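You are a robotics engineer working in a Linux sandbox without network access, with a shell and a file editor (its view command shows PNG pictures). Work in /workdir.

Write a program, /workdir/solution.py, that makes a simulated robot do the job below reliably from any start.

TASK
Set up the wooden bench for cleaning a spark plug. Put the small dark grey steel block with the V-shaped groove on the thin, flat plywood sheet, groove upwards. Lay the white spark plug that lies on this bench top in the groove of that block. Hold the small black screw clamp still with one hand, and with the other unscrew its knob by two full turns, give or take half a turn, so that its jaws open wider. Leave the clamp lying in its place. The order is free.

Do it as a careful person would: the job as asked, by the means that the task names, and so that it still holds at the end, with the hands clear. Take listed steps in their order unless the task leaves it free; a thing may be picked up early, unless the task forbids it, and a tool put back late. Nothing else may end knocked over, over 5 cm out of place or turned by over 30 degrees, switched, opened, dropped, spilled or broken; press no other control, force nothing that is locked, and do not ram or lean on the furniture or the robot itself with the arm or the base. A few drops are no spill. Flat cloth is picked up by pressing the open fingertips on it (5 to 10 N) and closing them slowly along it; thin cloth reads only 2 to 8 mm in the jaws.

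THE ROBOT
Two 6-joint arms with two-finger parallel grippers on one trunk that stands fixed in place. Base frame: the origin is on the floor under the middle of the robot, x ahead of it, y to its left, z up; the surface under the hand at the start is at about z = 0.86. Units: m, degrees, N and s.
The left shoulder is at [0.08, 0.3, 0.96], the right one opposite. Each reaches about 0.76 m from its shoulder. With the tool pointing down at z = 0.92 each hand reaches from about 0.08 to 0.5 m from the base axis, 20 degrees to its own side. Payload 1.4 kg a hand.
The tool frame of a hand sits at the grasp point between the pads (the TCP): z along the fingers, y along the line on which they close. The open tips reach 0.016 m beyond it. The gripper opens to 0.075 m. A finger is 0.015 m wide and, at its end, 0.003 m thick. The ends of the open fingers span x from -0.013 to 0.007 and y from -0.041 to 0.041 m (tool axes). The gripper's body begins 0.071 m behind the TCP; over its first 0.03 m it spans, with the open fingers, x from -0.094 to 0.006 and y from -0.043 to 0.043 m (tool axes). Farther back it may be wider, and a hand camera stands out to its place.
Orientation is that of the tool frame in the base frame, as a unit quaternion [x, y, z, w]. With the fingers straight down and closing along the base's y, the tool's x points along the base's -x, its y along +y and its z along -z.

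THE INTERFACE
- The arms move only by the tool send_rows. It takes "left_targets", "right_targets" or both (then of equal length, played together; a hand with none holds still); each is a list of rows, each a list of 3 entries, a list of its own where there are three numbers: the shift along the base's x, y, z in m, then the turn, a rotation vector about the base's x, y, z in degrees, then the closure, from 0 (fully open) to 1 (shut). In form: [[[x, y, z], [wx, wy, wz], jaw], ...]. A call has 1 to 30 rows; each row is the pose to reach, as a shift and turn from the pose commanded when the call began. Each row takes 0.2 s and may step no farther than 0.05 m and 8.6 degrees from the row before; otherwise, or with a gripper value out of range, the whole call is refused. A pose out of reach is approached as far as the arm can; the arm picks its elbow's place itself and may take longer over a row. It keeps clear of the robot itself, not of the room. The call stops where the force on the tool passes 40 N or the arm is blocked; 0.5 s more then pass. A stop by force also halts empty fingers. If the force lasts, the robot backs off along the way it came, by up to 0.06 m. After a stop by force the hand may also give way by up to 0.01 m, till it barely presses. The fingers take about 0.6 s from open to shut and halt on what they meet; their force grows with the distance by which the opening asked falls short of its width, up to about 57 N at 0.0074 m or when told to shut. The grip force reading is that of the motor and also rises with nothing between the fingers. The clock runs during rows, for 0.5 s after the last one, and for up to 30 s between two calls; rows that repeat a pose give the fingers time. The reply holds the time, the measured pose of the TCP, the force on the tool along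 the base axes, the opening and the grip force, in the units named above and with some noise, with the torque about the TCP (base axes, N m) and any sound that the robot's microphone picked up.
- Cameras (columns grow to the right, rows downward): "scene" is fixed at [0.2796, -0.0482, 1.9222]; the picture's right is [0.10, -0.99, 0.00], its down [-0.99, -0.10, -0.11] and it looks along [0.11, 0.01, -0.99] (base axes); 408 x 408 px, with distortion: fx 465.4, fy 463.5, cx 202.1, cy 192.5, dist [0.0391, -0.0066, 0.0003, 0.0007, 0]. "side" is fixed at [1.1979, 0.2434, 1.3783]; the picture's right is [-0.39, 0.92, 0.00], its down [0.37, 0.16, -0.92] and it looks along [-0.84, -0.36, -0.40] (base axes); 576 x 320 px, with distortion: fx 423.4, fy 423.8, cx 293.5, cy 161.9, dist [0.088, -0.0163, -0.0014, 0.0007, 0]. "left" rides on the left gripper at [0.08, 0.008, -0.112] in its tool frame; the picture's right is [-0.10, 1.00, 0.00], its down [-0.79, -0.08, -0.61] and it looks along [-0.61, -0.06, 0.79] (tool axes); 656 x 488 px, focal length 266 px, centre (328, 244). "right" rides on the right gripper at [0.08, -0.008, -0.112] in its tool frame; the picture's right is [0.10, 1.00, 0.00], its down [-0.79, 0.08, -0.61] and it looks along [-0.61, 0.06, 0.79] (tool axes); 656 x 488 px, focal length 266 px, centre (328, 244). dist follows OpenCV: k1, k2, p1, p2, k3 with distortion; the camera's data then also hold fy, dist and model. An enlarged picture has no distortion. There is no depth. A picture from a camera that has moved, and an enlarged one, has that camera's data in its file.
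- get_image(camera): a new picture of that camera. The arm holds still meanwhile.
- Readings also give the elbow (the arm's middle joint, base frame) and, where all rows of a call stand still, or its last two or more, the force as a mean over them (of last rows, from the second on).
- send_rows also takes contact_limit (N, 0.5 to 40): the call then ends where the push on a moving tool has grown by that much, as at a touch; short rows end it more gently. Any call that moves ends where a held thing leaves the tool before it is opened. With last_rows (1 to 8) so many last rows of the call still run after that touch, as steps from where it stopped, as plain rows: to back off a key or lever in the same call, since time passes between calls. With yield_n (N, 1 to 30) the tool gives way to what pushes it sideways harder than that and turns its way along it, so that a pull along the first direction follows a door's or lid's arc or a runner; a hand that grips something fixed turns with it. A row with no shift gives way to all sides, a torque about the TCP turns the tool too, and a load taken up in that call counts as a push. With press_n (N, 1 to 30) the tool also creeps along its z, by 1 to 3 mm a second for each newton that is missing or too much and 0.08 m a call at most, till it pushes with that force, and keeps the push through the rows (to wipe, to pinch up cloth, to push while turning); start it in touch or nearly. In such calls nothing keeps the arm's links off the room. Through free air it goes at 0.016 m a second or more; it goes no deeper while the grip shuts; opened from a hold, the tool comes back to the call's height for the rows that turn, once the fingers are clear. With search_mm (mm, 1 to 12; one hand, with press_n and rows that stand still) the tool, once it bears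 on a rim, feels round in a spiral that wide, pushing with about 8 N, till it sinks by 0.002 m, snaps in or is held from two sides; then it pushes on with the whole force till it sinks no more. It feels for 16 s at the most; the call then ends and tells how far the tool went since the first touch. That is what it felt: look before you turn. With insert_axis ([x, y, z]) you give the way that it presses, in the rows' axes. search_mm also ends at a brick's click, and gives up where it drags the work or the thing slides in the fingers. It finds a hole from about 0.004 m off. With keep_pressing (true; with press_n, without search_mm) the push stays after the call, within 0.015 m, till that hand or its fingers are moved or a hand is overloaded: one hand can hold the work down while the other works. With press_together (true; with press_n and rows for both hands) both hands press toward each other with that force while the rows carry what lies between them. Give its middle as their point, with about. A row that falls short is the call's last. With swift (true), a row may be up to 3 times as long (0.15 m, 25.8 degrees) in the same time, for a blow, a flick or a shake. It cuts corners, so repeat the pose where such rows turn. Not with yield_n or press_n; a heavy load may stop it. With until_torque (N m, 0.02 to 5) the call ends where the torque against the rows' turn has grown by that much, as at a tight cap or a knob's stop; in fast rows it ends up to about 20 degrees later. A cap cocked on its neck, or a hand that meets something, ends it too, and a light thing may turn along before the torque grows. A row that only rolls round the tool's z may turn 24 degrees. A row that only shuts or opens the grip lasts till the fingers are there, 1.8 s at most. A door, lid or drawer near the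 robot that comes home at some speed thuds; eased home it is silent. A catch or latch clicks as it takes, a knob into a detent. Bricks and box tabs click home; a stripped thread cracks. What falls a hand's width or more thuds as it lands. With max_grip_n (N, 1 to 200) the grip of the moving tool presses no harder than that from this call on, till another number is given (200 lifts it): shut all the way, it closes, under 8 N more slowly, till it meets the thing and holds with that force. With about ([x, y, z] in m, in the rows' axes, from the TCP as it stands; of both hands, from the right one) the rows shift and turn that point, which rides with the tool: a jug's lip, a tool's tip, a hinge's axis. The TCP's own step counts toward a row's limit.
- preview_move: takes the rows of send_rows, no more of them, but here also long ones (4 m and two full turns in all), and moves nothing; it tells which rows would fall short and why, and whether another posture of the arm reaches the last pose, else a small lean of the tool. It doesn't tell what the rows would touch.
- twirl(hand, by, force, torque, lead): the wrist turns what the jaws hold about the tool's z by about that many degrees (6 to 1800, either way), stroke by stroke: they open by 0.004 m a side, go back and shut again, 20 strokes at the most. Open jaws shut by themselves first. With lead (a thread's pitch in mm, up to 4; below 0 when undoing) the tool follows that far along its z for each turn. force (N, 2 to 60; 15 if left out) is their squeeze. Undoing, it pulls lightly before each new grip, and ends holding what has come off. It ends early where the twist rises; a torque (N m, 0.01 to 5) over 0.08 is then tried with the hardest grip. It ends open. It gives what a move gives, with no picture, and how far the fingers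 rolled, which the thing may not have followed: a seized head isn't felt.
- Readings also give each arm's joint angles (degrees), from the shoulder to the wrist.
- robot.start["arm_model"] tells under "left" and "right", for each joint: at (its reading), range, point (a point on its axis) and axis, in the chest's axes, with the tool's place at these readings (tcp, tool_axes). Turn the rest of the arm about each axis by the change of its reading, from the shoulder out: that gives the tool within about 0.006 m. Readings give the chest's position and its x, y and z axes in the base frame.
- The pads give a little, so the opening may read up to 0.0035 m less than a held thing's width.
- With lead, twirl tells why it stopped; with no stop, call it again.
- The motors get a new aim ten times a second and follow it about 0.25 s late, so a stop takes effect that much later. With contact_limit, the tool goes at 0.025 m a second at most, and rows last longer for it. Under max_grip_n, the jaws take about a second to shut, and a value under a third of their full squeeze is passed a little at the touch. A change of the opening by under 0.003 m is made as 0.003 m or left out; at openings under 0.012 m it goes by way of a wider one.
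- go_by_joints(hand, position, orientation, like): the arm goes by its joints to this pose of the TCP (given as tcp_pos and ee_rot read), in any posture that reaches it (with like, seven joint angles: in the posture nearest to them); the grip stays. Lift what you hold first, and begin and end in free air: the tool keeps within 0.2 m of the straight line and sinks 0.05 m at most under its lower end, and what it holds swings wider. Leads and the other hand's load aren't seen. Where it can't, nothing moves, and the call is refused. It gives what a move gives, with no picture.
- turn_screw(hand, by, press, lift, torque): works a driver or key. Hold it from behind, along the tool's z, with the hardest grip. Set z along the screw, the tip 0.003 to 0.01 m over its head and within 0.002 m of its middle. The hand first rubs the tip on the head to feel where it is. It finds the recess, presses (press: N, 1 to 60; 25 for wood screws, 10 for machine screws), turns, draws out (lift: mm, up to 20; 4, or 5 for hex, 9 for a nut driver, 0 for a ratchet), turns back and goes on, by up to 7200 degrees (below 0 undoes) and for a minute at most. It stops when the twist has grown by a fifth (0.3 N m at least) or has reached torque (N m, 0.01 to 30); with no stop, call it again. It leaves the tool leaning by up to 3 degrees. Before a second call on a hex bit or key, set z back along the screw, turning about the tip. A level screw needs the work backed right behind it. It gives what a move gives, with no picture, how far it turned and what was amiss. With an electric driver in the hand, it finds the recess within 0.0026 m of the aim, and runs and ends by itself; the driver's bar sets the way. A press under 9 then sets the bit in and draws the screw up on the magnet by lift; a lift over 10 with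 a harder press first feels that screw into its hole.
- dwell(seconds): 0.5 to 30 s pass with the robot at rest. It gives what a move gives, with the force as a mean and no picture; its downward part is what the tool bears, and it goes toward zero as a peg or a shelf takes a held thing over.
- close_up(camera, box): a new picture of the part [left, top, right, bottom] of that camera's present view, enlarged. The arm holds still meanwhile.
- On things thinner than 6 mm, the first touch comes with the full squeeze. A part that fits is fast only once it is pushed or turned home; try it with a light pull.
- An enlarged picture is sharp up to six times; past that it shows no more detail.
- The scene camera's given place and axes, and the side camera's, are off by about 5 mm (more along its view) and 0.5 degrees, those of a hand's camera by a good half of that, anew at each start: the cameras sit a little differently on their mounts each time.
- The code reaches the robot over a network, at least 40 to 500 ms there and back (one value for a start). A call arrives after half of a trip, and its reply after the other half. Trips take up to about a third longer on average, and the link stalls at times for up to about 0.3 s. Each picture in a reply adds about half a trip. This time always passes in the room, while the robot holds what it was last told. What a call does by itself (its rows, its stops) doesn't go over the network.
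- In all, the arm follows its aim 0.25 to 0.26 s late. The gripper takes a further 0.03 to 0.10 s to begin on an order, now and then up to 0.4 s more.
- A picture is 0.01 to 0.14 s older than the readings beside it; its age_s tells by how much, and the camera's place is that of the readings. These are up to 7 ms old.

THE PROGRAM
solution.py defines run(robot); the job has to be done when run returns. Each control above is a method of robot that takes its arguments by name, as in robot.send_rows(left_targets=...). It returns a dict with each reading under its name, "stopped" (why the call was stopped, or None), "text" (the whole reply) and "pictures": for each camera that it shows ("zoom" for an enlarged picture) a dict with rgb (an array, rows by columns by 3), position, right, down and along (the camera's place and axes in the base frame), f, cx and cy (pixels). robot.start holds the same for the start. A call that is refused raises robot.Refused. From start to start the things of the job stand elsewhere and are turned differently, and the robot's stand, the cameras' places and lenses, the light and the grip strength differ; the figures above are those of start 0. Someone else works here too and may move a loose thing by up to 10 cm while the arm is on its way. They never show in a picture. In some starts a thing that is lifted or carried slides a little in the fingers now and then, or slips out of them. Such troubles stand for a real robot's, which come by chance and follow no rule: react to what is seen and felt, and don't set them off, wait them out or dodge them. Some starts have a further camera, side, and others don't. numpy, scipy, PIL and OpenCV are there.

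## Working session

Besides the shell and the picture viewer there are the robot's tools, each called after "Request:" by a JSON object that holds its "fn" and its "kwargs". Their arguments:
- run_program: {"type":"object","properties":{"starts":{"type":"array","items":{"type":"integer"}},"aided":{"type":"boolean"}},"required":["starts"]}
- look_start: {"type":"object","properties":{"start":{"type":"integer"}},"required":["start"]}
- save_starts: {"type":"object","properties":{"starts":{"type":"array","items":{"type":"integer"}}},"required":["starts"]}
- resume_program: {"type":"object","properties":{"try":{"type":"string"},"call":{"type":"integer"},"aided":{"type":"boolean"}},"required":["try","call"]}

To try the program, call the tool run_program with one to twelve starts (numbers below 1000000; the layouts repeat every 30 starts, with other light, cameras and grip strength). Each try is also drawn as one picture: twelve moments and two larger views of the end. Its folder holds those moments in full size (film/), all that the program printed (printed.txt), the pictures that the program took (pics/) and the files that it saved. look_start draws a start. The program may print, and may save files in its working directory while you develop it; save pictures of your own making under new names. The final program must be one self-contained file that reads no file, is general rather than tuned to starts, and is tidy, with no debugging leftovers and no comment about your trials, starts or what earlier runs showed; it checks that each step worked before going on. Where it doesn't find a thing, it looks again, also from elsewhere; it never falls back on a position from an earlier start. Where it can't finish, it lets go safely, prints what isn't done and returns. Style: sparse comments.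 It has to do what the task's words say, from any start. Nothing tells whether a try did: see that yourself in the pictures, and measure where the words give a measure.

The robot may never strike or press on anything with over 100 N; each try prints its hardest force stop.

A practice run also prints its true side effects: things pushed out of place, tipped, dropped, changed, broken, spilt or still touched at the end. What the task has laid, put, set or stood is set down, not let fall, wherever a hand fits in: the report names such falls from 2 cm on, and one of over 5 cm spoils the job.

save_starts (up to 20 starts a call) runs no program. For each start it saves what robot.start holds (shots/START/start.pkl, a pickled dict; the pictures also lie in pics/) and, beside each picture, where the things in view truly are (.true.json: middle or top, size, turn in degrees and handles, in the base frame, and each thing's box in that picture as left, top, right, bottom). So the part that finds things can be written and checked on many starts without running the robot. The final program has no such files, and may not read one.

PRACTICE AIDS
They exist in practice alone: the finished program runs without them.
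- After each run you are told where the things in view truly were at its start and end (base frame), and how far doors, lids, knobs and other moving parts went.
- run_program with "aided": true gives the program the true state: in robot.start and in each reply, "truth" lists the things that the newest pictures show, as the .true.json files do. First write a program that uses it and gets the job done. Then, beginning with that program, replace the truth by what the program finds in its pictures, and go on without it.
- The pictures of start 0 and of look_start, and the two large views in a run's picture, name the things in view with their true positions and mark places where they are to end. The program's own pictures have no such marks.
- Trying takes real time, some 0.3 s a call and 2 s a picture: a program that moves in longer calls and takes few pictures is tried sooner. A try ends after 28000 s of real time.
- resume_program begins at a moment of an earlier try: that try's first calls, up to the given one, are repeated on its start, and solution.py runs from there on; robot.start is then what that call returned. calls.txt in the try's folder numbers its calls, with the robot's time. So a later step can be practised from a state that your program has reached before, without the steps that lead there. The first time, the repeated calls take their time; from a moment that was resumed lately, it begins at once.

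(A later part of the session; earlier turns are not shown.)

Request:
{"fn": "run_program", "kwargs": {"starts": [51,52,53,57,58,59,60,61,62,63,64,65]}}

```text
start 51: the program ran to its end; ended at 1226 s after 550 calls; force stops 0; side effects: none; picture: runs/020_start51/film.png
truly, at the start (base frame, m): vee block middle [0.512, 0.018, 0.873], turned 40.0 degrees; plywood backing board middle [0.505, -0.176, 0.863], turned 83.0 degrees; spark plug middle [0.462, 0.105, 0.869], turned -73.0 degrees; small screw clamp middle [0.599, 0.095, 0.944], turned 180.0 degrees; small screw clamp knob middle [0.528, 0.122, 0.944], turned to 0.0 degrees (shut -2880.0, open 3360.0); small screw clamp screw middle [0.585, 0.122, 0.944], slid to -0.0 (shut -0.024, open 0.028); drivers drawer middle [0.585, -0.41, 0.728], slid to 0.0 (shut 0.0, open 0.35); salt block middle [0.6, 0.109, 0.897], turned -90.0 degrees; bits drawer middle [0.585, 0.1, 0.728], slid to 0.0 (shut 0.0, open 0.35); left batten screw middle [0.715, 0.29, 0.904], slid to 0.0 (shut 0.0, open 0.02); middle batten screw middle [0.715, 0.22, 0.904], slid to 0.0 (shut 0.0, open 0.02); right batten screw middle [0.715, 0.15, 0.884], slid to 0.02 (shut 0.0, open 0.02); spliced cable piece middle [0.75, -0.33, 0.864], turned -87.0 degrees; steel parts dish middle [0.715, 0.47, 0.876], turned -90.0 degrees; pack H release button middle [0.732, -0.137, 0.881], slid to -0.0 (shut 0.0, open 0.003); spliced cable piece middle [0.79, -0.33, 0.864], turned -87.0 degrees
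truly, at the end (base frame, m): vee block middle [0.457, -0.111, 0.879], turned 33.0 degrees; plywood backing board middle [0.505, -0.176, 0.863], turned 83.0 degrees; spark plug middle [0.467, -0.125, 0.894], turned -62.0 degrees; small screw clamp middle [0.602, 0.095, 0.944], turned 178.0 degrees; small screw clamp knob middle [0.526, 0.125, 0.944], turned to -729.5 degrees (shut -2880.0, open 3360.0)
truly, parts that move: small screw clamp knob turns from -2880 (shut) to 3360 (open) degrees: 0 at the start, -729.5 to 0.3 on the way, -729.5 at the end; small screw clamp screw slides from -24 (shut) to 28 (open) mm: -0 at the start, -6.1 to -0 on the way, -6.1 at the end; drivers drawer slides from 0 (shut) to 350 (open) mm: 0 at the start, 0 to 0 on the way, 0 at the end; bits drawer slides from 0 (shut) to 350 (open) mm: 0 at the start, 0 to 0 on the way, 0 at the end; left batten screw slides from 0 (shut) to 20 (open) mm: 0 at the start, 0 to 0 on the way, 0 at the end; middle batten screw slides from 0 (shut) to 20 (open) mm: 0 at the start, 0 to 0 on the way, 0 at the end; right batten screw slides from 0 (shut) to 20 (open) mm: 20 at the start, 20 to 20 on the way, 20 at the end; pack H release button slides from 0 (shut) to 3 (open) mm: -0 at the start, -0 to -0 on the way, -0 at the end
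Trouble: the plug is not found.
Trouble: the plug is not found.
Trouble: no hand can bring the plug to its place.
Trouble: no hand can bring the plug to its place.
Trouble: the plug is not where it was.
Trouble: the plug is not where it was.
Trouble: the plug is not where it was.
Trouble: the plug is not where it was.
Trouble: the plug is not where it was.
Trouble: the plug is not where it was.
Trouble: the plug is not where it was.
Trouble: the plug is not where it was.
Trouble: the plug is not where it was.
Trouble: the plug is not where it was.
Not done: the plug does not lie in the groove.

start 52: the program ran to its end; ended at 486 s after 231 calls; force stops 0; side effects: none; picture: runs/020_start52/film.png
truly, at the start (base frame, m): vee block middle [0.467, 0.095, 0.873], turned -154.0 degrees; plywood backing board middle [0.546, -0.199, 0.863], turned -5.0 degrees; spark plug middle [0.458, 0.275, 0.869], turned 16.0 degrees; small screw clamp middle [0.599, 0.045, 0.944], turned 180.0 degrees; small screw clamp knob middle [0.528, 0.072, 0.944], turned to 0.0 degrees (shut -2880.0, open 3360.0); drivers drawer middle [0.585, -0.46, 0.728], slid to 0.0 (shut 0.0, open 0.35); small screw clamp screw middle [0.585, 0.072, 0.944], slid to -0.0 (shut -0.024, open 0.028); salt block middle [0.6, 0.059, 0.897], turned -90.0 degrees; left batten screw middle [0.715, 0.24, 0.904], slid to 0.0 (shut 0.0, open 0.02); steel parts dish middle [0.715, 0.42, 0.876], turned -90.0 degrees; middle batten screw middle [0.715, 0.17, 0.904], slid to 0.0 (shut 0.0, open 0.02); pack H release button middle [0.732, -0.187, 0.881], slid to -0.0 (shut 0.0, open 0.003); bits drawer middle [0.585, 0.05, 0.728], slid to 0.0 (shut 0.0, open 0.35); spliced cable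 piece middle [0.75, -0.38, 0.864], turned -87.0 degrees; trimmer spares drawer middle [0.585, 0.56, 0.728], slid to 0.0 (shut 0.0, open 0.35); right batten screw middle [0.715, 0.1, 0.884], slid to 0.02 (shut 0.0, open 0.02)
truly, at the end (base frame, m): vee block middle [0.451, -0.13, 0.879], turned -135.0 degrees; plywood backing board middle [0.546, -0.199, 0.863], turned -5.0 degrees; spark plug middle [0.455, -0.133, 0.894], turned -44.0 degrees; small screw clamp middle [0.601, 0.045, 0.944], turned 178.0 degrees; small screw clamp knob middle [0.525, 0.075, 0.944], turned to -697.0 degrees (shut -2880.0, open 3360.0)
truly, parts that move: small screw clamp knob turns from -2880 (shut) to 3360 (open) degrees: 0 at the start, -697 to 0 on the way, -697 at the end; drivers drawer slides from 0 (shut) to 350 (open) mm: 0 at the start, 0 to 0 on the way, 0 at the end; small screw clamp screw slides from -24 (shut) to 28 (open) mm: -0 at the start, -5.8 to -0 on the way, -5.8 at the end; left batten screw slides from 0 (shut) to 20 (open) mm: 0 at the start, 0 to 0 on the way, 0 at the end; middle batten screw slides from 0 (shut) to 20 (open) mm: 0 at the start, 0 to 0 on the way, 0 at the end; pack H release button slides from 0 (shut) to 3 (open) mm: -0 at the start, -0 to -0 on the way, -0 at the end; bits drawer slides from 0 (shut) to 350 (open) mm: 0 at the start, 0 to 0 on the way, 0 at the end; trimmer spares drawer slides from 0 (shut) to 350 (open) mm: 0 at the start, 0 to 0 on the way, 0 at the end
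The bench is set up.

start 53: the program ran to its end; ended at 596 s after 266 calls; force stops 0; side effects: none; picture: runs/020_start53/film.png
truly, at the start (base frame, m): vee block middle [0.543, -0.086, 0.873], turned 123.0 degrees; plywood backing board middle [0.537, -0.301, 0.863], turned -53.0 degrees; spark plug middle [0.44, 0.084, 0.869], turned -119.0 degrees; small screw clamp middle [0.599, 0.045, 0.944], turned 180.0 degrees; small screw clamp knob middle [0.528, 0.072, 0.944], turned to 0.0 degrees (shut -2880.0, open 3360.0); drivers drawer middle [0.585, -0.46, 0.728], slid to 0.0 (shut 0.0, open 0.35); small screw clamp screw middle [0.585, 0.072, 0.944], slid to -0.0 (shut -0.024, open 0.028); salt block middle [0.6, 0.059, 0.897], turned -90.0 degrees; steel parts dish middle [0.715, 0.42, 0.876], turned -90.0 degrees; middle batten screw middle [0.715, 0.17, 0.904], slid to 0.0 (shut 0.0, open 0.02); pack H release button middle [0.732, -0.187, 0.881], slid to -0.0 (shut 0.0, open 0.003); bits drawer middle [0.585, 0.05, 0.728], slid to 0.0 (shut 0.0, open 0.35); trimmer spares drawer middle [0.585, 0.56, 0.728], slid to 0.0 (shut 0.0, open 0.35); spliced cable piece middle [0.75, -0.38, 0.864], turned -87.0 degrees; right batten screw middle [0.715, 0.1, 0.884], slid to 0.02 (shut 0.0, open 0.02); heat gun trigger middle [0.75, -0.19, 0.992], slid to -0.0 (shut 0.0, open 0.007)
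truly, at the end (base frame, m): vee block middle [0.55, -0.269, 0.879], turned 95.0 degrees; plywood backing board middle [0.537, -0.301, 0.863], turned -53.0 degrees; spark plug middle [0.557, -0.268, 0.894], turned -175.0 degrees; small screw clamp middle [0.598, 0.05, 0.944], turned 179.0 degrees; small screw clamp knob middle [0.522, 0.079, 0.944], turned to -684.3 degrees (shut -2880.0, open 3360.0)
truly, parts that move: small screw clamp knob turns from -2880 (shut) to 3360 (open) degrees: 0 at the start, -684.3 to 0 on the way, -684.3 at the end; drivers drawer slides from 0 (shut) to 350 (open) mm: 0 at the start, 0 to 0 on the way, 0 at the end; small screw clamp screw slides from -24 (shut) to 28 (open) mm: -0 at the start, -5.7 to -0 on the way, -5.7 at the end; middle batten screw slides from 0 (shut) to 20 (open) mm: 0 at the start, 0 to 0 on the way, 0 at the end; pack H release button slides from 0 (shut) to 3 (open) mm: -0 at the start, -0 to -0 on the way, -0 at the end; bits drawer slides from 0 (shut) to 350 (open) mm: 0 at the start, 0 to 0 on the way, 0 at the end; trimmer spares drawer slides from 0 (shut) to 350 (open) mm: 0 at the start, 0 to 0 on the way, 0 at the end; right batten screw slides from 0 (shut) to 20 (open) mm: 20 at the start, 20 to 20 on the way, 20 at the end
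Trouble: the block is not where it was.
Trouble: the block is not where it was.
Trouble: the block is not where it was.
The bench is set up.

start 57: the program ran to its end; ended at 1021 s after 443 calls; force stops 0; side effects: none; picture: runs/020_start57/film.png
truly, at the start (base frame, m): vee block middle [0.421, 0.027, 0.873], turned 178.0 degrees; plywood backing board middle [0.502, -0.243, 0.863], turned 90.0 degrees; spark plug middle [0.44, 0.354, 0.869], turned 70.0 degrees; small screw clamp middle [0.599, 0.095, 0.944], turned 180.0 degrees; small screw clamp knob middle [0.528, 0.122, 0.944], turned to 0.0 degrees (shut -2880.0, open 3360.0); small screw clamp screw middle [0.585, 0.122, 0.944], slid to -0.0 (shut -0.024, open 0.028); drivers drawer middle [0.585, -0.41, 0.728], slid to 0.0 (shut 0.0, open 0.35); salt block middle [0.6, 0.109, 0.897], turned -90.0 degrees; bits drawer middle [0.585, 0.1, 0.728], slid to 0.0 (shut 0.0, open 0.35); left batten screw middle [0.715, 0.29, 0.904], slid to 0.0 (shut 0.0, open 0.02); middle batten screw middle [0.715, 0.22, 0.904], slid to 0.0 (shut 0.0, open 0.02); right batten screw middle [0.715, 0.15, 0.884], slid to 0.02 (shut 0.0, open 0.02); spliced cable piece middle [0.75, -0.33, 0.864], turned -87.0 degrees; steel parts dish middle [0.715, 0.47, 0.876], turned -90.0 degrees; pack H release button middle [0.732, -0.137, 0.881], slid to -0.0 (shut 0.0, open 0.003); spliced cable piece middle [0.79, -0.33, 0.864], turned -87.0 degrees
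truly, at the end (base frame, m): vee block middle [0.482, -0.188, 0.879], turned -141.0 degrees; plywood backing board middle [0.502, -0.243, 0.863], turned 90.0 degrees; spark plug middle [0.493, -0.2, 0.894], turned -51.0 degrees; small screw clamp middle [0.601, 0.095, 0.944], turned 177.0 degrees; small screw clamp knob middle [0.526, 0.126, 0.944], turned to -708.3 degrees (shut -2880.0, open 3360.0)
truly, parts that move: small screw clamp knob turns from -2880 (shut) to 3360 (open) degrees: 0 at the start, -708.3 to 0 on the way, -708.3 at the end; small screw clamp screw slides from -24 (shut) to 28 (open) mm: -0 at the start, -5.9 to -0 on the way, -5.9 at the end; drivers drawer slides from 0 (shut) to 350 (open) mm: 0 at the start, 0 to 0 on the way, 0 at the end; bits drawer slides from 0 (shut) to 350 (open) mm: 0 at the start, 0 to 0 on the way, 0 at the end; left batten screw slides from 0 (shut) to 20 (open) mm: 0 at the start, 0 to 0 on the way, 0 at the end; middle batten screw slides from 0 (shut) to 20 (open) mm: 0 at the start, 0 to 0 on the way, 0 at the end; right batten screw slides from 0 (shut) to 20 (open) mm: 20 at the start, 20 to 20 on the way, 20 at the end; pack H release button slides from 0 (shut) to 3 (open) mm: -0 at the start, -0 to -0 on the way, -0 at the end
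Trouble: the block is not where it was.
Trouble: the plug is not where it was.
Trouble: the plug is not where it was.
Trouble: the plug is not where it was.
Trouble: the plug is not where it was.
Trouble: the plug is not where it was.
Trouble: the plug is not where it was.
Trouble: the plug is not where it was.
Trouble: the plug is not where it was.
Trouble: the plug is not where it was.
Trouble: the plug is not where it was.
Trouble: the plug is not where it was.
Trouble: the plug is not where it was.
Trouble: the plug is not where it was.
Not done: the plug does not lie in the groove.

start 58: the program ran to its end; ended at 542 s after 238 calls; force stops 0; side effects: none; picture: runs/020_start58/film.png
truly, at the start (base frame, m): vee block middle [0.421, 0.022, 0.873], turned 35.0 degrees; plywood backing board middle [0.526, -0.24, 0.863], turned 76.0 degrees; spark plug middle [0.464, 0.135, 0.869], turned -124.0 degrees; small screw clamp middle [0.599, 0.045, 0.944], turned 180.0 degrees; small screw clamp knob middle [0.528, 0.072, 0.944], turned to 0.0 degrees (shut -2880.0, open 3360.0); drivers drawer middle [0.585, -0.46, 0.728], slid to 0.0 (shut 0.0, open 0.35); small screw clamp screw middle [0.585, 0.072, 0.944], slid to -0.0 (shut -0.024, open 0.028); salt block middle [0.6, 0.059, 0.897], turned -90.0 degrees; left batten screw middle [0.715, 0.24, 0.904], slid to 0.0 (shut 0.0, open 0.02); steel parts dish middle [0.715, 0.42, 0.876], turned -90.0 degrees; middle batten screw middle [0.715, 0.17, 0.904], slid to 0.0 (shut 0.0, open 0.02); bits drawer middle [0.585, 0.05, 0.728], slid to 0.0 (shut 0.0, open 0.35); pack H release button middle [0.732, -0.187, 0.881], slid to -0.0 (shut 0.0, open 0.003); trimmer spares drawer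 middle [0.585, 0.56, 0.728], slid to 0.0 (shut 0.0, open 0.35); spliced cable piece middle [0.75, -0.38, 0.864], turned -87.0 degrees; right batten screw middle [0.715, 0.1, 0.884], slid to 0.02 (shut 0.0, open 0.02)
truly, at the end (base frame, m): vee block middle [0.531, -0.304, 0.879], turned 46.0 degrees; plywood backing board middle [0.526, -0.24, 0.863], turned 76.0 degrees; spark plug middle [0.534, -0.308, 0.894], turned 136.0 degrees; small screw clamp middle [0.601, 0.045, 0.944], turned 178.0 degrees; small screw clamp knob middle [0.525, 0.076, 0.944], turned to -773.3 degrees (shut -2880.0, open 3360.0)
truly, parts that move: small screw clamp knob turns from -2880 (shut) to 3360 (open) degrees: 0 at the start, -773.3 to 0 on the way, -773.3 at the end; drivers drawer slides from 0 (shut) to 350 (open) mm: 0 at the start, 0 to 0 on the way, 0 at the end; small screw clamp screw slides from -24 (shut) to 28 (open) mm: -0 at the start, -6.4 to -0 on the way, -6.4 at the end; left batten screw slides from 0 (shut) to 20 (open) mm: 0 at the start, 0 to 0 on the way, 0 at the end; middle batten screw slides from 0 (shut) to 20 (open) mm: 0 at the start, 0 to 0 on the way, 0 at the end; bits drawer slides from 0 (shut) to 350 (open) mm: 0 at the start, 0 to 0 on the way, 0 at the end; pack H release button slides from 0 (shut) to 3 (open) mm: -0 at the start, -0 to -0 on the way, -0 at the end; trimmer spares drawer slides from 0 (shut) to 350 (open) mm: 0 at the start, 0 to 0 on the way, 0 at the end
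The bench is set up.

start 59: the program ran to its end; ended at 508 s after 234 calls; force stops 0; side effects: none; picture: runs/020_start59/film.png
truly, at the start (base frame, m): vee block middle [0.455, 0.06, 0.873], turned -90.0 degrees; plywood backing board middle [0.482, -0.318, 0.863], turned 90.0 degrees; spark plug middle [0.49, 0.124, 0.869], turned -143.0 degrees; small screw clamp middle [0.599, -0.005, 0.944], turned 180.0 degrees; small screw clamp knob middle [0.528, 0.022, 0.944], turned to 0.0 degrees (shut -2880.0, open 3360.0); drivers drawer middle [0.585, -0.51, 0.728], slid to 0.0 (shut 0.0, open 0.35); trimmer spares drawer middle [0.585, 0.51, 0.728], slid to 0.0 (shut 0.0, open 0.35); steel parts dish middle [0.715, 0.37, 0.876], turned -90.0 degrees; left batten screw middle [0.715, 0.19, 0.904], slid to 0.0 (shut 0.0, open 0.02); small screw clamp screw middle [0.585, 0.022, 0.944], slid to -0.0 (shut -0.024, open 0.028); salt block middle [0.6, 0.009, 0.897], turned -90.0 degrees; middle batten screw middle [0.715, 0.12, 0.904], slid to 0.0 (shut 0.0, open 0.02); spliced cable piece middle [0.75, -0.43, 0.864], turned -87.0 degrees; drill battery pack middle [0.78, -0.245, 0.885], turned -10.0 degrees; bits drawer middle [0.585, 0.0, 0.728], slid to 0.0 (shut 0.0, open 0.35); sponge middle [0.715, 0.53, 0.878]
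truly, at the end (base frame, m): vee block middle [0.501, -0.374, 0.879], turned -100.0 degrees; plywood backing board middle [0.482, -0.318, 0.863], turned 90.0 degrees; spark plug middle [0.506, -0.374, 0.894], turned 170.0 degrees; small screw clamp middle [0.601, -0.005, 0.944], turned 176.0 degrees; small screw clamp knob middle [0.526, 0.027, 0.944], turned to -723.1 degrees (shut -2880.0, open 3360.0)
truly, parts that move: small screw clamp knob turns from -2880 (shut) to 3360 (open) degrees: 0 at the start, -723.1 to 0.1 on the way, -723.1 at the end; drivers drawer slides from 0 (shut) to 350 (open) mm: 0 at the start, 0 to 0 on the way, 0 at the end; trimmer spares drawer slides from 0 (shut) to 350 (open) mm: 0 at the start, 0 to 0 on the way, 0 at the end; left batten screw slides from 0 (shut) to 20 (open) mm: 0 at the start, 0 to 0 on the way, 0 at the end; small screw clamp screw slides from -24 (shut) to 28 (open) mm: -0 at the start, -6 to -0 on the way, -6 at the end; middle batten screw slides from 0 (shut) to 20 (open) mm: 0 at the start, 0 to 0 on the way, 0 at the end; bits drawer slides from 0 (shut) to 350 (open) mm: 0 at the start, 0 to 0 on the way, 0 at the end; driver drill chuck turns from 0 (shut) to 360 (open) degrees: 0 at the start, 0 to 0 on the way, 0 at the end
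The bench is set up.

start 60: the program ran to its end; ended at 714 s after 262 calls; force stops 0; side effects: none; picture: runs/020_start60/film.png
truly, at the start (base frame, m): vee block middle [0.495, -0.011, 0.873], turned 97.0 degrees; plywood backing board middle [0.484, -0.235, 0.863], turned -144.0 degrees; spark plug middle [0.424, 0.152, 0.869], turned -128.0 degrees; small screw clamp middle [0.549, 0.045, 0.944], turned 180.0 degrees; small screw clamp knob middle [0.478, 0.072, 0.944], turned to 0.0 degrees (shut -2880.0, open 3360.0); drivers drawer middle [0.535, -0.46, 0.728], slid to 0.0 (shut 0.0, open 0.35); small screw clamp screw middle [0.535, 0.072, 0.944], slid to -0.0 (shut -0.024, open 0.028); left batten screw middle [0.665, 0.24, 0.904], slid to 0.0 (shut 0.0, open 0.02); salt block middle [0.55, 0.059, 0.897], turned -90.0 degrees; steel parts dish middle [0.665, 0.42, 0.876], turned -90.0 degrees; middle batten screw middle [0.665, 0.17, 0.904], slid to 0.0 (shut 0.0, open 0.02); pack H release button middle [0.682, -0.187, 0.881], slid to -0.0 (shut 0.0, open 0.003); spliced cable piece middle [0.7, -0.38, 0.864], turned -87.0 degrees; bits drawer middle [0.535, 0.05, 0.728], slid to 0.0 (shut 0.0, open 0.35); trimmer spares drawer middle [0.535, 0.56, 0.728], slid to 0.0 (shut 0.0, open 0.35); right batten screw middle [0.665, 0.1, 0.884], slid to 0.02 (shut 0.0, open 0.02)
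truly, at the end (base frame, m): vee block middle [0.495, -0.011, 0.873], turned 97.0 degrees; plywood backing board middle [0.484, -0.235, 0.863], turned -144.0 degrees; spark plug middle [0.424, 0.152, 0.869], turned -128.0 degrees; small screw clamp middle [0.543, 0.042, 0.944], turned 177.0 degrees; small screw clamp knob middle [0.467, 0.073, 0.944], turned to -731.6 degrees (shut -2880.0, open 3360.0); trimmer spares drawer middle [0.535, 0.56, 0.728], slid to 0.0 (shut 0.0, open 0.35); drivers drawer middle [0.535, -0.46, 0.728], slid to 0.0 (shut 0.0, open 0.35)
truly, parts that move: small screw clamp knob turns from -2880 (shut) to 3360 (open) degrees: 0 at the start, -731.6 to 0 on the way, -731.6 at the end; drivers drawer slides from 0 (shut) to 350 (open) mm: 0 at the start, 0 to 0 on the way, 0 at the end; small screw clamp screw slides from -24 (shut) to 28 (open) mm: -0 at the start, -6.1 to -0 on the way, -6.1 at the end; left batten screw slides from 0 (shut) to 20 (open) mm: 0 at the start, 0 to 0 on the way, 0 at the end; middle batten screw slides from 0 (shut) to 20 (open) mm: 0 at the start, 0 to 0 on the way, 0 at the end; pack H release button slides from 0 (shut) to 3 (open) mm: -0 at the start, -0 to -0 on the way, -0 at the end; bits drawer slides from 0 (shut) to 350 (open) mm: 0 at the start, 0 to 0 on the way, 0 at the end; trimmer spares drawer slides from 0 (shut) to 350 (open) mm: 0 at the start, 0 to 0 on the way, 0 at the end
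Trouble: the block is not where it was.
Trouble: the block is not where it was.
Trouble: the block is not where it was.
Trouble: the block is not where it was.
Trouble: the block is not where it was.
Trouble: the block is not where it was.
Trouble: the block is not where it was.
Trouble: the block is not where it was.
Trouble: the block is not where it was.
Trouble: the block is not where it was.
Trouble: the block is not where it was.
Trouble: the block is not where it was.
Trouble: the block is not where it was.
Trouble: the block is not where it was.
Trouble: the block is not where it was.
Trouble: the block is not where it was.
Not done: the block does not stand on the sheet; the plug does not lie in the groove.

start 61: the program ran to its end; ended at 553 s after 218 calls; force stops 0; side effects: none; picture: runs/020_start61/film.png
truly, at the start (base frame, m): vee block middle [0.419, 0.125, 0.873], turned 99.0 degrees; plywood backing board middle [0.541, -0.22, 0.863], turned -113.0 degrees; spark plug middle [0.464, 0.048, 0.869], turned 120.0 degrees; small screw clamp middle [0.599, 0.045, 0.944], turned 180.0 degrees; small screw clamp knob middle [0.528, 0.072, 0.944], turned to 0.0 degrees (shut -2880.0, open 3360.0); drivers drawer middle [0.585, -0.46, 0.728], slid to 0.0 (shut 0.0, open 0.35); small screw clamp screw middle [0.585, 0.072, 0.944], slid to -0.0 (shut -0.024, open 0.028); salt block middle [0.6, 0.059, 0.897], turned -90.0 degrees; left batten screw middle [0.715, 0.24, 0.904], slid to 0.0 (shut 0.0, open 0.02); steel parts dish middle [0.715, 0.42, 0.876], turned -90.0 degrees; middle batten screw middle [0.715, 0.17, 0.904], slid to 0.0 (shut 0.0, open 0.02); bits drawer middle [0.585, 0.05, 0.728], slid to 0.0 (shut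 0.0, open 0.35); pack H release button middle [0.732, -0.187, 0.881], slid to -0.0 (shut 0.0, open 0.003); trimmer spares drawer middle [0.585, 0.56, 0.728], slid to 0.0 (shut 0.0, open 0.35); spliced cable piece middle [0.75, -0.38, 0.864], turned -87.0 degrees; right batten screw middle [0.715, 0.1, 0.884], slid to 0.02 (shut 0.0, open 0.02)
truly, at the end (base frame, m): vee block middle [0.553, -0.244, 0.879], turned 97.0 degrees; plywood backing board middle [0.549, -0.22, 0.863], turned -114.0 degrees; spark plug middle [0.557, -0.245, 0.894], turned 7.0 degrees; small screw clamp middle [0.601, 0.046, 0.944], turned 179.0 degrees; small screw clamp knob middle [0.524, 0.074, 0.944], turned to -732.1 degrees (shut -2880.0, open 3360.0)
truly, parts that move: small screw clamp knob turns from -2880 (shut) to 3360 (open) degrees: 0 at the start, -732.1 to 0.2 on the way, -732.1 at the end; drivers drawer slides from 0 (shut) to 350 (open) mm: 0 at the start, 0 to 0 on the way, 0 at the end; small screw clamp screw slides from -24 (shut) to 28 (open) mm: -0 at the start, -6.1 to -0 on the way, -6.1 at the end; left batten screw slides from 0 (shut) to 20 (open) mm: 0 at the start, 0 to 0 on the way, 0 at the end; middle batten screw slides from 0 (shut) to 20 (open) mm: 0 at the start, 0 to 0 on the way, 0 at the end; bits drawer slides from 0 (shut) to 350 (open) mm: 0 at the start, 0 to 0 on the way, 0 at the end; pack H release button slides from 0 (shut) to 3 (open) mm: -0 at the start, -0 to -0 on the way, -0 at the end; trimmer spares drawer slides from 0 (shut) to 350 (open) mm: 0 at the start, 0 to 0 on the way, 0 at the end
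The bench is set up.

start 62: the program ran to its end; ended at 568 s after 230 calls; force stops 0; side effects: none; picture: runs/020_start62/film.png
truly, at the start (base frame, m): vee block middle [0.526, 0.05, 0.873], turned -38.0 degrees; plywood backing board middle [0.571, -0.149, 0.863], turned -94.0 degrees; spark plug middle [0.607, 0.274, 0.869], turned -156.0 degrees; small screw clamp middle [0.649, 0.045, 0.944], turned 180.0 degrees; small screw clamp knob middle [0.578, 0.072, 0.944], turned to 0.0 degrees (shut -2880.0, open 3360.0); drivers drawer middle [0.635, -0.46, 0.728], slid to 0.0 (shut 0.0, open 0.35); small screw clamp screw middle [0.635, 0.072, 0.944], slid to -0.0 (shut -0.024, open 0.028); salt block middle [0.65, 0.059, 0.897], turned -90.0 degrees; left batten screw middle [0.765, 0.24, 0.904], slid to 0.0 (shut 0.0, open 0.02); bits drawer middle [0.635, 0.05, 0.728], slid to 0.0 (shut 0.0, open 0.35); trimmer spares drawer middle [0.635, 0.56, 0.728], slid to 0.0 (shut 0.0, open 0.35); steel parts dish middle [0.765, 0.42, 0.876], turned -90.0 degrees; middle batten screw middle [0.765, 0.17, 0.904], slid to 0.0 (shut 0.0, open 0.02); pack H release button middle [0.782, -0.187, 0.881], slid to -0.0 (shut 0.0, open 0.003); spliced cable piece middle [0.8, -0.38, 0.864], turned -87.0 degrees; right batten screw middle [0.765, 0.1, 0.884], slid to 0.02 (shut 0.0, open 0.02)
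truly, at the end (base frame, m): vee block middle [0.555, -0.086, 0.879], turned -125.0 degrees; plywood backing board middle [0.571, -0.149, 0.863], turned -95.0 degrees; spark plug middle [0.556, -0.085, 0.894], turned 145.0 degrees; small screw clamp middle [0.65, 0.047, 0.944], turned 178.0 degrees; small screw clamp knob middle [0.574, 0.076, 0.944], turned to -711.4 degrees (shut -2880.0, open 3360.0)
truly, parts that move: small screw clamp knob turns from -2880 (shut) to 3360 (open) degrees: 0 at the start, -711.4 to 0 on the way, -711.4 at the end; drivers drawer slides from 0 (shut) to 350 (open) mm: 0 at the start, 0 to 0 on the way, 0 at the end; small screw clamp screw slides from -24 (shut) to 28 (open) mm: -0 at the start, -5.9 to -0 on the way, -5.9 at the end; left batten screw slides from 0 (shut) to 20 (open) mm: 0 at the start, 0 to 0 on the way, 0 at the end; bits drawer slides from 0 (shut) to 350 (open) mm: 0 at the start, 0 to 0 on the way, 0 at the end; trimmer spares drawer slides from 0 (shut) to 350 (open) mm: 0 at the start, 0 to 0 on the way, 0 at the end; middle batten screw slides from 0 (shut) to 20 (open) mm: 0 at the start, 0 to 0 on the way, 0 at the end; pack H release button slides from 0 (shut) to 3 (open) mm: -0 at the start, -0 to -0 on the way, -0 at the end
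The bench is set up.

start 63: the program ran to its end; ended at 852 s after 397 calls; force stops 0; side effects: none; picture: runs/020_start63/film.png
truly, at the start (base frame, m): vee block middle [0.472, 0.171, 0.873], turned -95.0 degrees; plywood backing board middle [0.575, -0.18, 0.863], turned -92.0 degrees; spark plug middle [0.448, 0.32, 0.869], turned 168.0 degrees; small screw clamp middle [0.599, 0.145, 0.944], turned 180.0 degrees; small screw clamp knob middle [0.528, 0.172, 0.944], turned to 0.0 degrees (shut -2880.0, open 3360.0); small screw clamp screw middle [0.585, 0.172, 0.944], slid to -0.0 (shut -0.024, open 0.028); salt block middle [0.6, 0.159, 0.897], turned -90.0 degrees; drivers drawer middle [0.585, -0.36, 0.728], slid to 0.0 (shut 0.0, open 0.35); bits drawer middle [0.585, 0.15, 0.728], slid to 0.0 (shut 0.0, open 0.35); middle batten screw middle [0.715, 0.27, 0.904], slid to 0.0 (shut 0.0, open 0.02); left batten screw middle [0.715, 0.34, 0.904], slid to 0.0 (shut 0.0, open 0.02); right batten screw middle [0.715, 0.2, 0.884], slid to 0.02 (shut 0.0, open 0.02); spliced cable piece middle [0.75, -0.28, 0.864], turned -87.0 degrees; steel parts dish middle [0.715, 0.52, 0.876], turned -90.0 degrees; spliced cable piece middle [0.79, -0.28, 0.864], turned -87.0 degrees; pack H release button middle [0.732, -0.087, 0.881], slid to -0.0 (shut 0.0, open 0.003)
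truly, at the end (base frame, m): vee block middle [0.519, -0.079, 0.879], turned -101.0 degrees; plywood backing board middle [0.575, -0.18, 0.863], turned -92.0 degrees; spark plug middle [0.518, -0.08, 0.895], turned 172.0 degrees; small screw clamp middle [0.601, 0.145, 0.944], turned 178.0 degrees; small screw clamp knob middle [0.525, 0.175, 0.944], turned to -712.0 degrees (shut -2880.0, open 3360.0)
truly, parts that move: small screw clamp knob turns from -2880 (shut) to 3360 (open) degrees: 0 at the start, -712 to 0.1 on the way, -712 at the end; small screw clamp screw slides from -24 (shut) to 28 (open) mm: -0 at the start, -5.9 to -0 on the way, -5.9 at the end; drivers drawer slides from 0 (shut) to 350 (open) mm: 0 at the start, 0 to 0 on the way, 0 at the end; bits drawer slides from 0 (shut) to 350 (open) mm: 0 at the start, 0 to 0 on the way, 0 at the end; middle batten screw slides from 0 (shut) to 20 (open) mm: 0 at the start, 0 to 0 on the way, 0 at the end; left batten screw slides from 0 (shut) to 20 (open) mm: 0 at the start, 0 to 0 on the way, 0 at the end; right batten screw slides from 0 (shut) to 20 (open) mm: 20 at the start, 20 to 20 on the way, 20 at the end; pack H release button slides from 0 (shut) to 3 (open) mm: -0 at the start, -0 to -0 on the way, -0 at the end
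Trouble: the block is not where it was.
Trouble: the block is not where it was.
Trouble: the block is not where it was.
Trouble: the block is not where it was.
Trouble: the block is not where it was.
Trouble: the block is not where it was.
Trouble: the block is not where it was.
Trouble: the block is not where it was.
Trouble: the block is not where it was.
Trouble: the block is not where it was.
Trouble: the block is not where it was.
Trouble: the plug is not where it was.
The bench is set up.

start 64: the program ran to its end; ended at 464 s after 213 calls; force stops 0; side effects: none; picture: runs/020_start64/film.png
truly, at the start (base frame, m): vee block middle [0.449, 0.107, 0.873], turned -167.0 degrees; plywood backing board middle [0.527, -0.078, 0.863], turned -11.0 degrees; spark plug middle [0.472, 0.284, 0.869], turned -117.0 degrees; small screw clamp middle [0.599, 0.095, 0.944], turned 180.0 degrees; small screw clamp knob middle [0.528, 0.122, 0.944], turned to 0.0 degrees (shut -2880.0, open 3360.0); small screw clamp screw middle [0.585, 0.122, 0.944], slid to -0.0 (shut -0.024, open 0.028); drivers drawer middle [0.585, -0.41, 0.728], slid to 0.0 (shut 0.0, open 0.35); salt block middle [0.6, 0.109, 0.897], turned -90.0 degrees; left batten screw middle [0.715, 0.29, 0.904], slid to 0.0 (shut 0.0, open 0.02); bits drawer middle [0.585, 0.1, 0.728], slid to 0.0 (shut 0.0, open 0.35); middle batten screw middle [0.715, 0.22, 0.904], slid to 0.0 (shut 0.0, open 0.02); right batten screw middle [0.715, 0.15, 0.884], slid to 0.02 (shut 0.0, open 0.02); spliced cable piece middle [0.75, -0.33, 0.864], turned -87.0 degrees; steel parts dish middle [0.715, 0.47, 0.876], turned -90.0 degrees; pack H release button middle [0.732, -0.137, 0.881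], slid to -0.0 (shut 0.0, open 0.003); spliced cable piece middle [0.79, -0.33, 0.864], turned -87.0 degrees
truly, at the end (base frame, m): vee block middle [0.439, 0.003, 0.879], turned -121.0 degrees; plywood backing board middle [0.527, -0.078, 0.863], turned -11.0 degrees; spark plug middle [0.439, 0.002, 0.895], turned 144.0 degrees; small screw clamp middle [0.603, 0.09, 0.944], turned 174.0 degrees; small screw clamp knob middle [0.529, 0.124, 0.944], turned to -721.9 degrees (shut -2880.0, open 3360.0)
truly, parts that move: small screw clamp knob turns from -2880 (shut) to 3360 (open) degrees: 0 at the start, -721.9 to 0.1 on the way, -721.9 at the end; small screw clamp screw slides from -24 (shut) to 28 (open) mm: -0 at the start, -6 to -0 on the way, -6 at the end; drivers drawer slides from 0 (shut) to 350 (open) mm: 0 at the start, 0 to 0 on the way, 0 at the end; left batten screw slides from 0 (shut) to 20 (open) mm: 0 at the start, 0 to 0 on the way, 0 at the end; bits drawer slides from 0 (shut) to 350 (open) mm: 0 at the start, 0 to 0 on the way, 0 at the end; middle batten screw slides from 0 (shut) to 20 (open) mm: 0 at the start, 0 to 0 on the way, 0 at the end; right batten screw slides from 0 (shut) to 20 (open) mm: 20 at the start, 20 to 20 on the way, 20 at the end; pack H release button slides from 0 (shut) to 3 (open) mm: -0 at the start, -0 to -0 on the way, -0 at the end
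The bench is set up.

start 65: the program ran to its end; ended at 590 s after 266 calls; force stops 0; side effects: none; picture: runs/020_start65/film.png
truly, at the start (base frame, m): vee block middle [0.483, 0.112, 0.873], turned 168.0 degrees; plywood backing board middle [0.532, -0.246, 0.863], turned 47.0 degrees; spark plug middle [0.471, 0.35, 0.869], turned 60.0 degrees; small screw clamp middle [0.599, 0.095, 0.944], turned 180.0 degrees; small screw clamp knob middle [0.528, 0.122, 0.944], turned to 0.0 degrees (shut -2880.0, open 3360.0); small screw clamp screw middle [0.585, 0.122, 0.944], slid to -0.0 (shut -0.024, open 0.028); drivers drawer middle [0.585, -0.41, 0.728], slid to 0.0 (shut 0.0, open 0.35); salt block middle [0.6, 0.109, 0.897], turned -90.0 degrees; bits drawer middle [0.585, 0.1, 0.728], slid to 0.0 (shut 0.0, open 0.35); left batten screw middle [0.715, 0.29, 0.904], slid to 0.0 (shut 0.0, open 0.02); middle batten screw middle [0.715, 0.22, 0.904], slid to 0.0 (shut 0.0, open 0.02); spliced cable piece middle [0.75, -0.33, 0.864], turned -87.0 degrees; steel parts dish middle [0.715, 0.47, 0.876], turned -90.0 degrees; pack H release button middle [0.732, -0.137, 0.881], slid to -0.0 (shut 0.0, open 0.003); spliced cable piece middle [0.79, -0.33, 0.864], turned -87.0 degrees; trimmer spares drawer middle [0.585, 0.61, 0.728], slid to 0.0 (shut 0.0, open 0.35)
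truly, at the end (base frame, m): vee block middle [0.506, -0.246, 0.879], turned 98.0 degrees; plywood backing board middle [0.532, -0.245, 0.863], turned 47.0 degrees; spark plug middle [0.517, -0.246, 0.894], turned 11.0 degrees; small screw clamp middle [0.601, 0.096, 0.944], turned 178.0 degrees; small screw clamp knob middle [0.524, 0.125, 0.944], turned to -710.3 degrees (shut -2880.0, open 3360.0)
truly, parts that move: small screw clamp knob turns from -2880 (shut) to 3360 (open) degrees: 0 at the start, -710.3 to 0.1 on the way, -710.3 at the end; small screw clamp screw slides from -24 (shut) to 28 (open) mm: -0 at the start, -5.9 to -0 on the way, -5.9 at the end; drivers drawer slides from 0 (shut) to 350 (open) mm: 0 at the start, 0 to 0 on the way, 0 at the end; bits drawer slides from 0 (shut) to 350 (open) mm: 0 at the start, 0 to 0 on the way, 0 at the end; left batten screw slides from 0 (shut) to 20 (open) mm: 0 at the start, 0 to 0 on the way, 0 at the end; middle batten screw slides from 0 (shut) to 20 (open) mm: 0 at the start, 0 to 0 on the way, 0 at the end; pack H release button slides from 0 (shut) to 3 (open) mm: -0 at the start, -0 to -0 on the way, -0 at the end; trimmer spares drawer slides from 0 (shut) to 350 (open) mm: 0 at the start, 0 to 0 on the way, 0 at the end
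The bench is set up.
```

```bash
cd /workdir; for s in 60 63; do echo == $s; grep -n -m1 -B9 -A8 "FAILED" runs/020_start$s/log.txt | cut -c1-170; done; for s in 57 51; do echo == $s; grep -n "FAILED\|PLAN\|SET DOWN\|find " runs/020_start$s/log.txt | sed -n 3,22p | cut -c1-140; done
```

```text
== 60
93-[136 t351] fit#22 right:block score 0.43 [0.43] [1.] step [ 0.4 -2.3  0. ] [-0.2  0.   0.4] at (492.3,-2.5,857.8 h7.2 t0.4) 0.2s
94-[138 t358]   cand plug 0.54(427.5,166.0,869.0 h-127.5 t0.0) 0.25(436.5,179.5,869.0 h-127.5 t0.0) 0.22(408.0,140.5,869.0 h52.5 t0.0)
95-[139 t358]   cand plug 0.12(490.5,313.5,869.0 h90.0 t0.0) 0.05(659.5,379.0,869.0 h142.5 t0.0) 0.05(622.0,407.5,869.0 h-37.5 t0.0)
96-[140 t358]   cand plug 0.23(339.0,-409.5,869.0 h97.5 t0.0) 0.22(339.0,-361.5,869.0 h-97.5 t0.0) 0.10(502.0,-411.0,869.0 h-90.0 t0.0)
97-[141 t358] fit#23 scene:plug score 0.60 [0.6] [1.] step [-0.3  0.1  0.2] [0.  0.2 1.1] at (427.7,166.2,868.8 h-128.7 t0.0) 0.3s
98-[141 t358] find plug scene True (427.5,166.3,869.0 h-128.7 t0.0) 3.1s
99-[143 t368] fit#24 left:plug score 0.61 [0.61] [1.] step [-2.3 -1.4  0.7] [-0.1 -0.2 -0.1] at (426.7,164.2,867.3 h-128.8 t0.2) 0.2s
100-[144 t374] PLAN block right cost 5.7 w0.05 pick (493.7,-8.0,882.0 h97.4 t149.9) drop (445.2,-281.7,888.1 h85.7 t150.0) goal (445.6,-276.4,866.0 h-4.2 t0.1) final True
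101-[146 t383] fit#25 right:block score 0.26 [0.26] [1.] step [ 0.5 -0.4  0.5] [-0.1 -0.1  0.1] at (493.0,-2.1,859.3 h7.3 t0.3) 0.2s
102:[146 t383] FAILED the block is not where it was
103-[149 t393] fit#26 scene:sheet score 0.74 [0.74] [1.] step [-0.1 -0.1  0.4] [-0.1  0.1 -0. ] at (482.0,-226.8,859.7 h35.8 t0.2) 0.4s
104-[150 t393] fit#27 scene:block score 0.48 [0.48] [0.76] step [-0.2 -0.3  0.2] [ 0.  -0.1 -0. ] at (493.5,-3.4,859.9 h7.4 t0.1) 0.2s
105-[151 t393] fit#28 scene:plug score 0.59 [0.59] [1.] step [-0.  -0.1  0.4] [ 0. -0. -0.] at (427.4,165.2,868.7 h-128.6 t0.0) 0.2s
106-[151 t393] PLAN block right cost 5.8 w0.05 pick (493.6,-8.4,882.1 h97.4 t150.0) drop (445.2,-282.3,888.1 h85.7 t149.9) goal (445.6,-277.0,866.0 h-4.2 t0.1) final True
107-[153 t404] fit#29 right:block score 0.29 [0.29] [1.] step [ 0.8 -1.1  1.8] [-0.2 -0.4  0.4] at (493.7,-1.8,858.5 h6.9 t0.3) 0.2s
108-[153 t404] FAILED the block is not where it was
109-[156 t413] fit#30 scene:sheet score 0.74 [0.74] [1.] step [ 0.1 -0.1  0.4] [-0.2  0.1 -0. ] at (481.8,-227.5,859.7 h35.8 t0.2) 0.5s
110-[157 t413] fit#31 scene:block score 0.48 [0.48] [0.76] step [-0.2 -0.3  0.1] [ 0.1 -0.1 -0. ] at (493.6,-4.0,859.9 h7.4 t0.1) 0.4s
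== 63
97-[155 t340]   cand plug 0.05(360.0,-327.0,869.0 h112.5 t0.0) 0.09(557.5,-372.0,869.0 h90.0 t0.0) 0.13(557.5,-351.0,869.0 h-90.0 t0.0)
98-[156 t340] fit#24 scene:plug score 0.60 [0.6] [1.] step [ 1.   0.4 -0.3] [ 0.  -1.6 -1.7] at (454.1,319.2,868.9 h167.3 t0.0) 0.5s
99-[156 t340] find plug scene True (454.1,319.2,869.0 h167.3 t0.0) 3.2s
100-[158 t348] fit#25 left:plug score 0.55 [0.55] [1.] step [ 0.4 -1.2  0. ] [ 0.4  0.7 -0.2] at (453.7,319.7,867.9 h168.0 t0.4) 0.3s
101-[159 t352] PLAN block left cost 4.9 w0.022 pick (464.3,172.0,880.4 h175.1 t135.0) drop (552.5,-76.2,886.3 h148.5 t135.0) goal (558.8,-80.1,865.9 h148.4 t0.1) final Tr
102-[161 t359] fit#26 left:block score 0.40 [0.4] [1.] step [-1.  -0.4  0.1] [-0.  -0.1 -0. ] at (471.4,170.5,859.6 h175.1 t0.0) 0.2s
103-[161 t359] PLAN block left cost 4.9 w0.022 pick (464.2,171.9,880.4 h175.1 t135.0) drop (552.4,-76.2,886.3 h148.5 t135.0) goal (558.7,-80.1,865.9 h148.5 t0.1) final Tr
104-[163 t364] fit#27 left:block score 0.36 [0.36] [1.] step [-1.  -0.1  0.4] [-0.   0.1 -0.1] at (471.8,170.4,859.8 h175.3 t0.0) 0.2s
105-[165 t367] fit#28 left:block score 0.26 [0.26] [1.] step [ 0.9 -0.6  0.1] [-0.   0.1 -0.1] at (471.7,172.1,859.5 h175.4 t0.0) 0.2s
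106:[165 t367] FAILED the block is not where it was
107-[168 t375] fit#29 scene:sheet score 0.78 [0.78] [1.] step [-0.   0.4  0.5] [-0.2 -0.   0.1] at (575.2,-178.1,859.4 h88.4 t0.2) 0.4s
108-[169 t375] fit#30 scene:block score 0.52 [0.52] [1.] step [ 0.2 -1.3  1. ] [ 0.2 -0.1 -0.1] at (471.5,173.0,860.2 h175.3 t0.2) 0.2s
109-[170 t375] fit#31 scene:plug score 0.61 [0.61] [1.] step [ 0.2 -0.9  1. ] [0.  0.2 0.3] at (454.1,320.6,868.9 h167.5 t0.0) 0.4s
110-[170 t375] PLAN block left cost 5.2 w0.022 pick (464.2,173.1,880.4 h175.2 t135.1) drop (552.6,-75.9,886.1 h148.6 t134.9) goal (559.0,-79.8,865.7 h148.4 t0.2) final Tr
111-[172 t383] fit#32 left:block score 0.41 [0.41] [1.] step [-2.1 -0.6  0.9] [-0.  -0.2 -0. ] at (471.4,170.5,859.0 h175.1 t0.1) 0.2s
112-[172 t383] PLAN block left cost 5.2 w0.022 pick (464.2,172.5,880.4 h175.2 t135.0) drop (552.6,-76.3,886.1 h148.6 t134.9) goal (558.9,-80.2,865.7 h148.4 t0.2) final Tr
113-[174 t388] fit#33 left:block score 0.36 [0.36] [1.] step [-0.3  0.5  1.2] [-0.1  0.1 -0.1] at (472.7,171.5,860.3 h175.4 t0.1) 0.2s
114-[176 t391] fit#34 left:block score 0.27 [0.27] [1.] step [1.7 0.1 0.1] [ 0.   0.2 -0.1] at (472.1,173.4,860.2 h175.5 t0.1) 0.2s
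== 57
87:[140 t319] find sheet scene True (497.4,-244.8,860.0 h90.0 t0.1) 1.2s
93:[145 t319] find block scene True (416.4,27.3,860.0 h88.4 t0.1) 2.7s
99:[152 t338] find plug scene True (431.8,348.0,869.0 h69.8 t0.0) 3.2s
101:[155 t350] PLAN block right cost 3.3 w0.022 pick (416.6,23.7,883.1 h-91.4 t165.0) drop (477.0,-184.8,889.3 h130.1 t165.1) goal (478.7,-1
103:[157 t360] PLAN block right cost 3.3 w0.022 pick (416.4,24.0,883.1 h-91.6 t165.1) drop (476.6,-184.6,889.3 h130.0 t165.1) goal (478.3,-1
105:[159 t368] FAILED the block is not where it was
116:[174 t391] find block scene True (418.4,-27.9,860.0 h89.1 t0.1) 3.9s
119:[178 t408] PLAN block right cost 3.4 w0.05 pick (416.2,-27.0,883.1 h179.1 t164.9) drop (477.0,-189.1,889.3 h-139.9 t164.9) goal (479.1,-
121:[180 t417] PLAN block right cost 3.4 w0.05 pick (416.2,-26.9,883.1 h179.1 t164.9) drop (477.0,-188.9,889.3 h-139.9 t164.9) goal (479.1,-
128:[190 t438] SET DOWN block (478.6,-188.5,866.1 h130.1 t0.1) in hand [-0.35  0.05 -2.3 ] [-0.18  9.99  0.23] width 0.0499
135:[203 t461] PLAN plug left cost 2.2 w0.018 pick (430.0,340.2,878.9 h-110.0 t135.0) drop (470.1,-179.7,904.6 h129.5 t135.0) goal (474.8,-1
138:[208 t477] PLAN plug left cost 2.2 w0.018 pick (429.7,339.9,878.9 h-110.0 t135.0) drop (470.1,-180.6,904.5 h129.6 t135.1) goal (474.8,-1
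155:[231 t508] SET DOWN plug (475.7,-186.6,894.7 h-50.7 t0.2) in hand [ 2.64 -0.13 -3.01] [1.17 2.17 0.4 ] width 0.0198
165:[245 t538] PLAN plug right cost 2.2 w0.018 pick (483.0,-189.1,905.5 h109.9 t150.0) drop (470.1,-181.3,905.5 h129.1 t150.0) goal (473.4,-
168:[249 t546] PLAN plug right cost 2.2 w0.018 pick (484.3,-190.5,905.6 h109.3 t150.0) drop (469.9,-180.3,905.5 h129.2 t149.9) goal (473.2,-
170:[251 t552] FAILED the plug is not where it was
175:[259 t572] PLAN plug right cost 2.4 w0.018 pick (485.3,-191.8,905.7 h-73.7 t165.0) drop (471.0,-182.3,905.7 h-50.9 t165.0) goal (472.7,-
178:[263 t580] PLAN plug right cost 2.2 w0.018 pick (485.2,-193.0,905.7 h-74.3 t165.0) drop (471.9,-181.5,905.7 h-50.9 t165.0) goal (473.7,-
180:[265 t588] FAILED the plug is not where it was
185:[274 t610] PLAN plug right cost 2.3 w0.018 pick (483.5,-190.4,905.5 h106.5 t150.0) drop (470.5,-180.2,905.5 h129.2 t150.0) goal (473.8,-
== 51
87:[139 t318] find sheet scene True (502.0,-179.6,860.0 h83.0 t0.1) 1.2s
92:[143 t318] find block scene True (509.1,15.2,860.0 h130.4 t0.0) 2.7s
98:[150 t338] find plug scene True (456.8,108.0,869.0 h-72.9 t0.0) 3.2s
100:[153 t353] PLAN block right cost 3.2 w0.05 pick (504.7,11.3,882.1 h-139.5 t150.0) drop (447.4,-118.3,888.1 h-146.9 t150.1) goal (451.8,-
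102:[155 t363] PLAN block right cost 3.2 w0.05 pick (504.8,11.1,882.0 h-139.6 t150.0) drop (447.4,-118.5,888.1 h-146.9 t150.1) goal (451.8,-
109:[165 t383] SET DOWN block (452.2,-115.7,866.0 h123.1 t0.2) in hand [-1.24  0.12 -2.6 ] [-0.4  -0.35  0.14] width 0.05
116:[175 t400] PLAN plug left cost 1.1 w0.018 pick (455.0,112.2,879.8 h107.2 t150.0) drop (447.7,-106.4,905.3 h123.1 t150.0) goal (450.5,-11
119:[180 t414] PLAN plug left cost 1.1 w0.018 pick (455.0,112.0,879.8 h107.3 t150.0) drop (447.6,-106.8,905.4 h123.1 t150.1) goal (450.4,-11
128:[192 t432] SET DOWN plug (450.3,-111.5,894.5 h-57.0 t0.1) in hand [ 0.43  0.06 -2.82] [0.39 1.25 0.06] width 0.02
145:[219 t474] find plug scene False  4.6s
152:[225 t474] find plug side True (642.1,378.5,869.0 h-46.0 t0.0) 3.7s
159:[234 t498] find plug left False  2.6s
165:[241 t514] find plug right False  2.3s
169:[246 t527] find plug left False  1.5s
175:[254 t542] find plug right False  2.7s
178:[259 t558] find plug right True (479.8,-106.8,875.0 h-92.3 t0.0) 1.3s
185:[270 t584] find plug left False  1.9s
186:[272 t594] FAILED the plug is not found
187:[272 t594] FAILED the plug is not found
194:[278 t594] find plug scene True (451.1,-117.3,894.4 h-54.8 t0.0) 2.9s
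```

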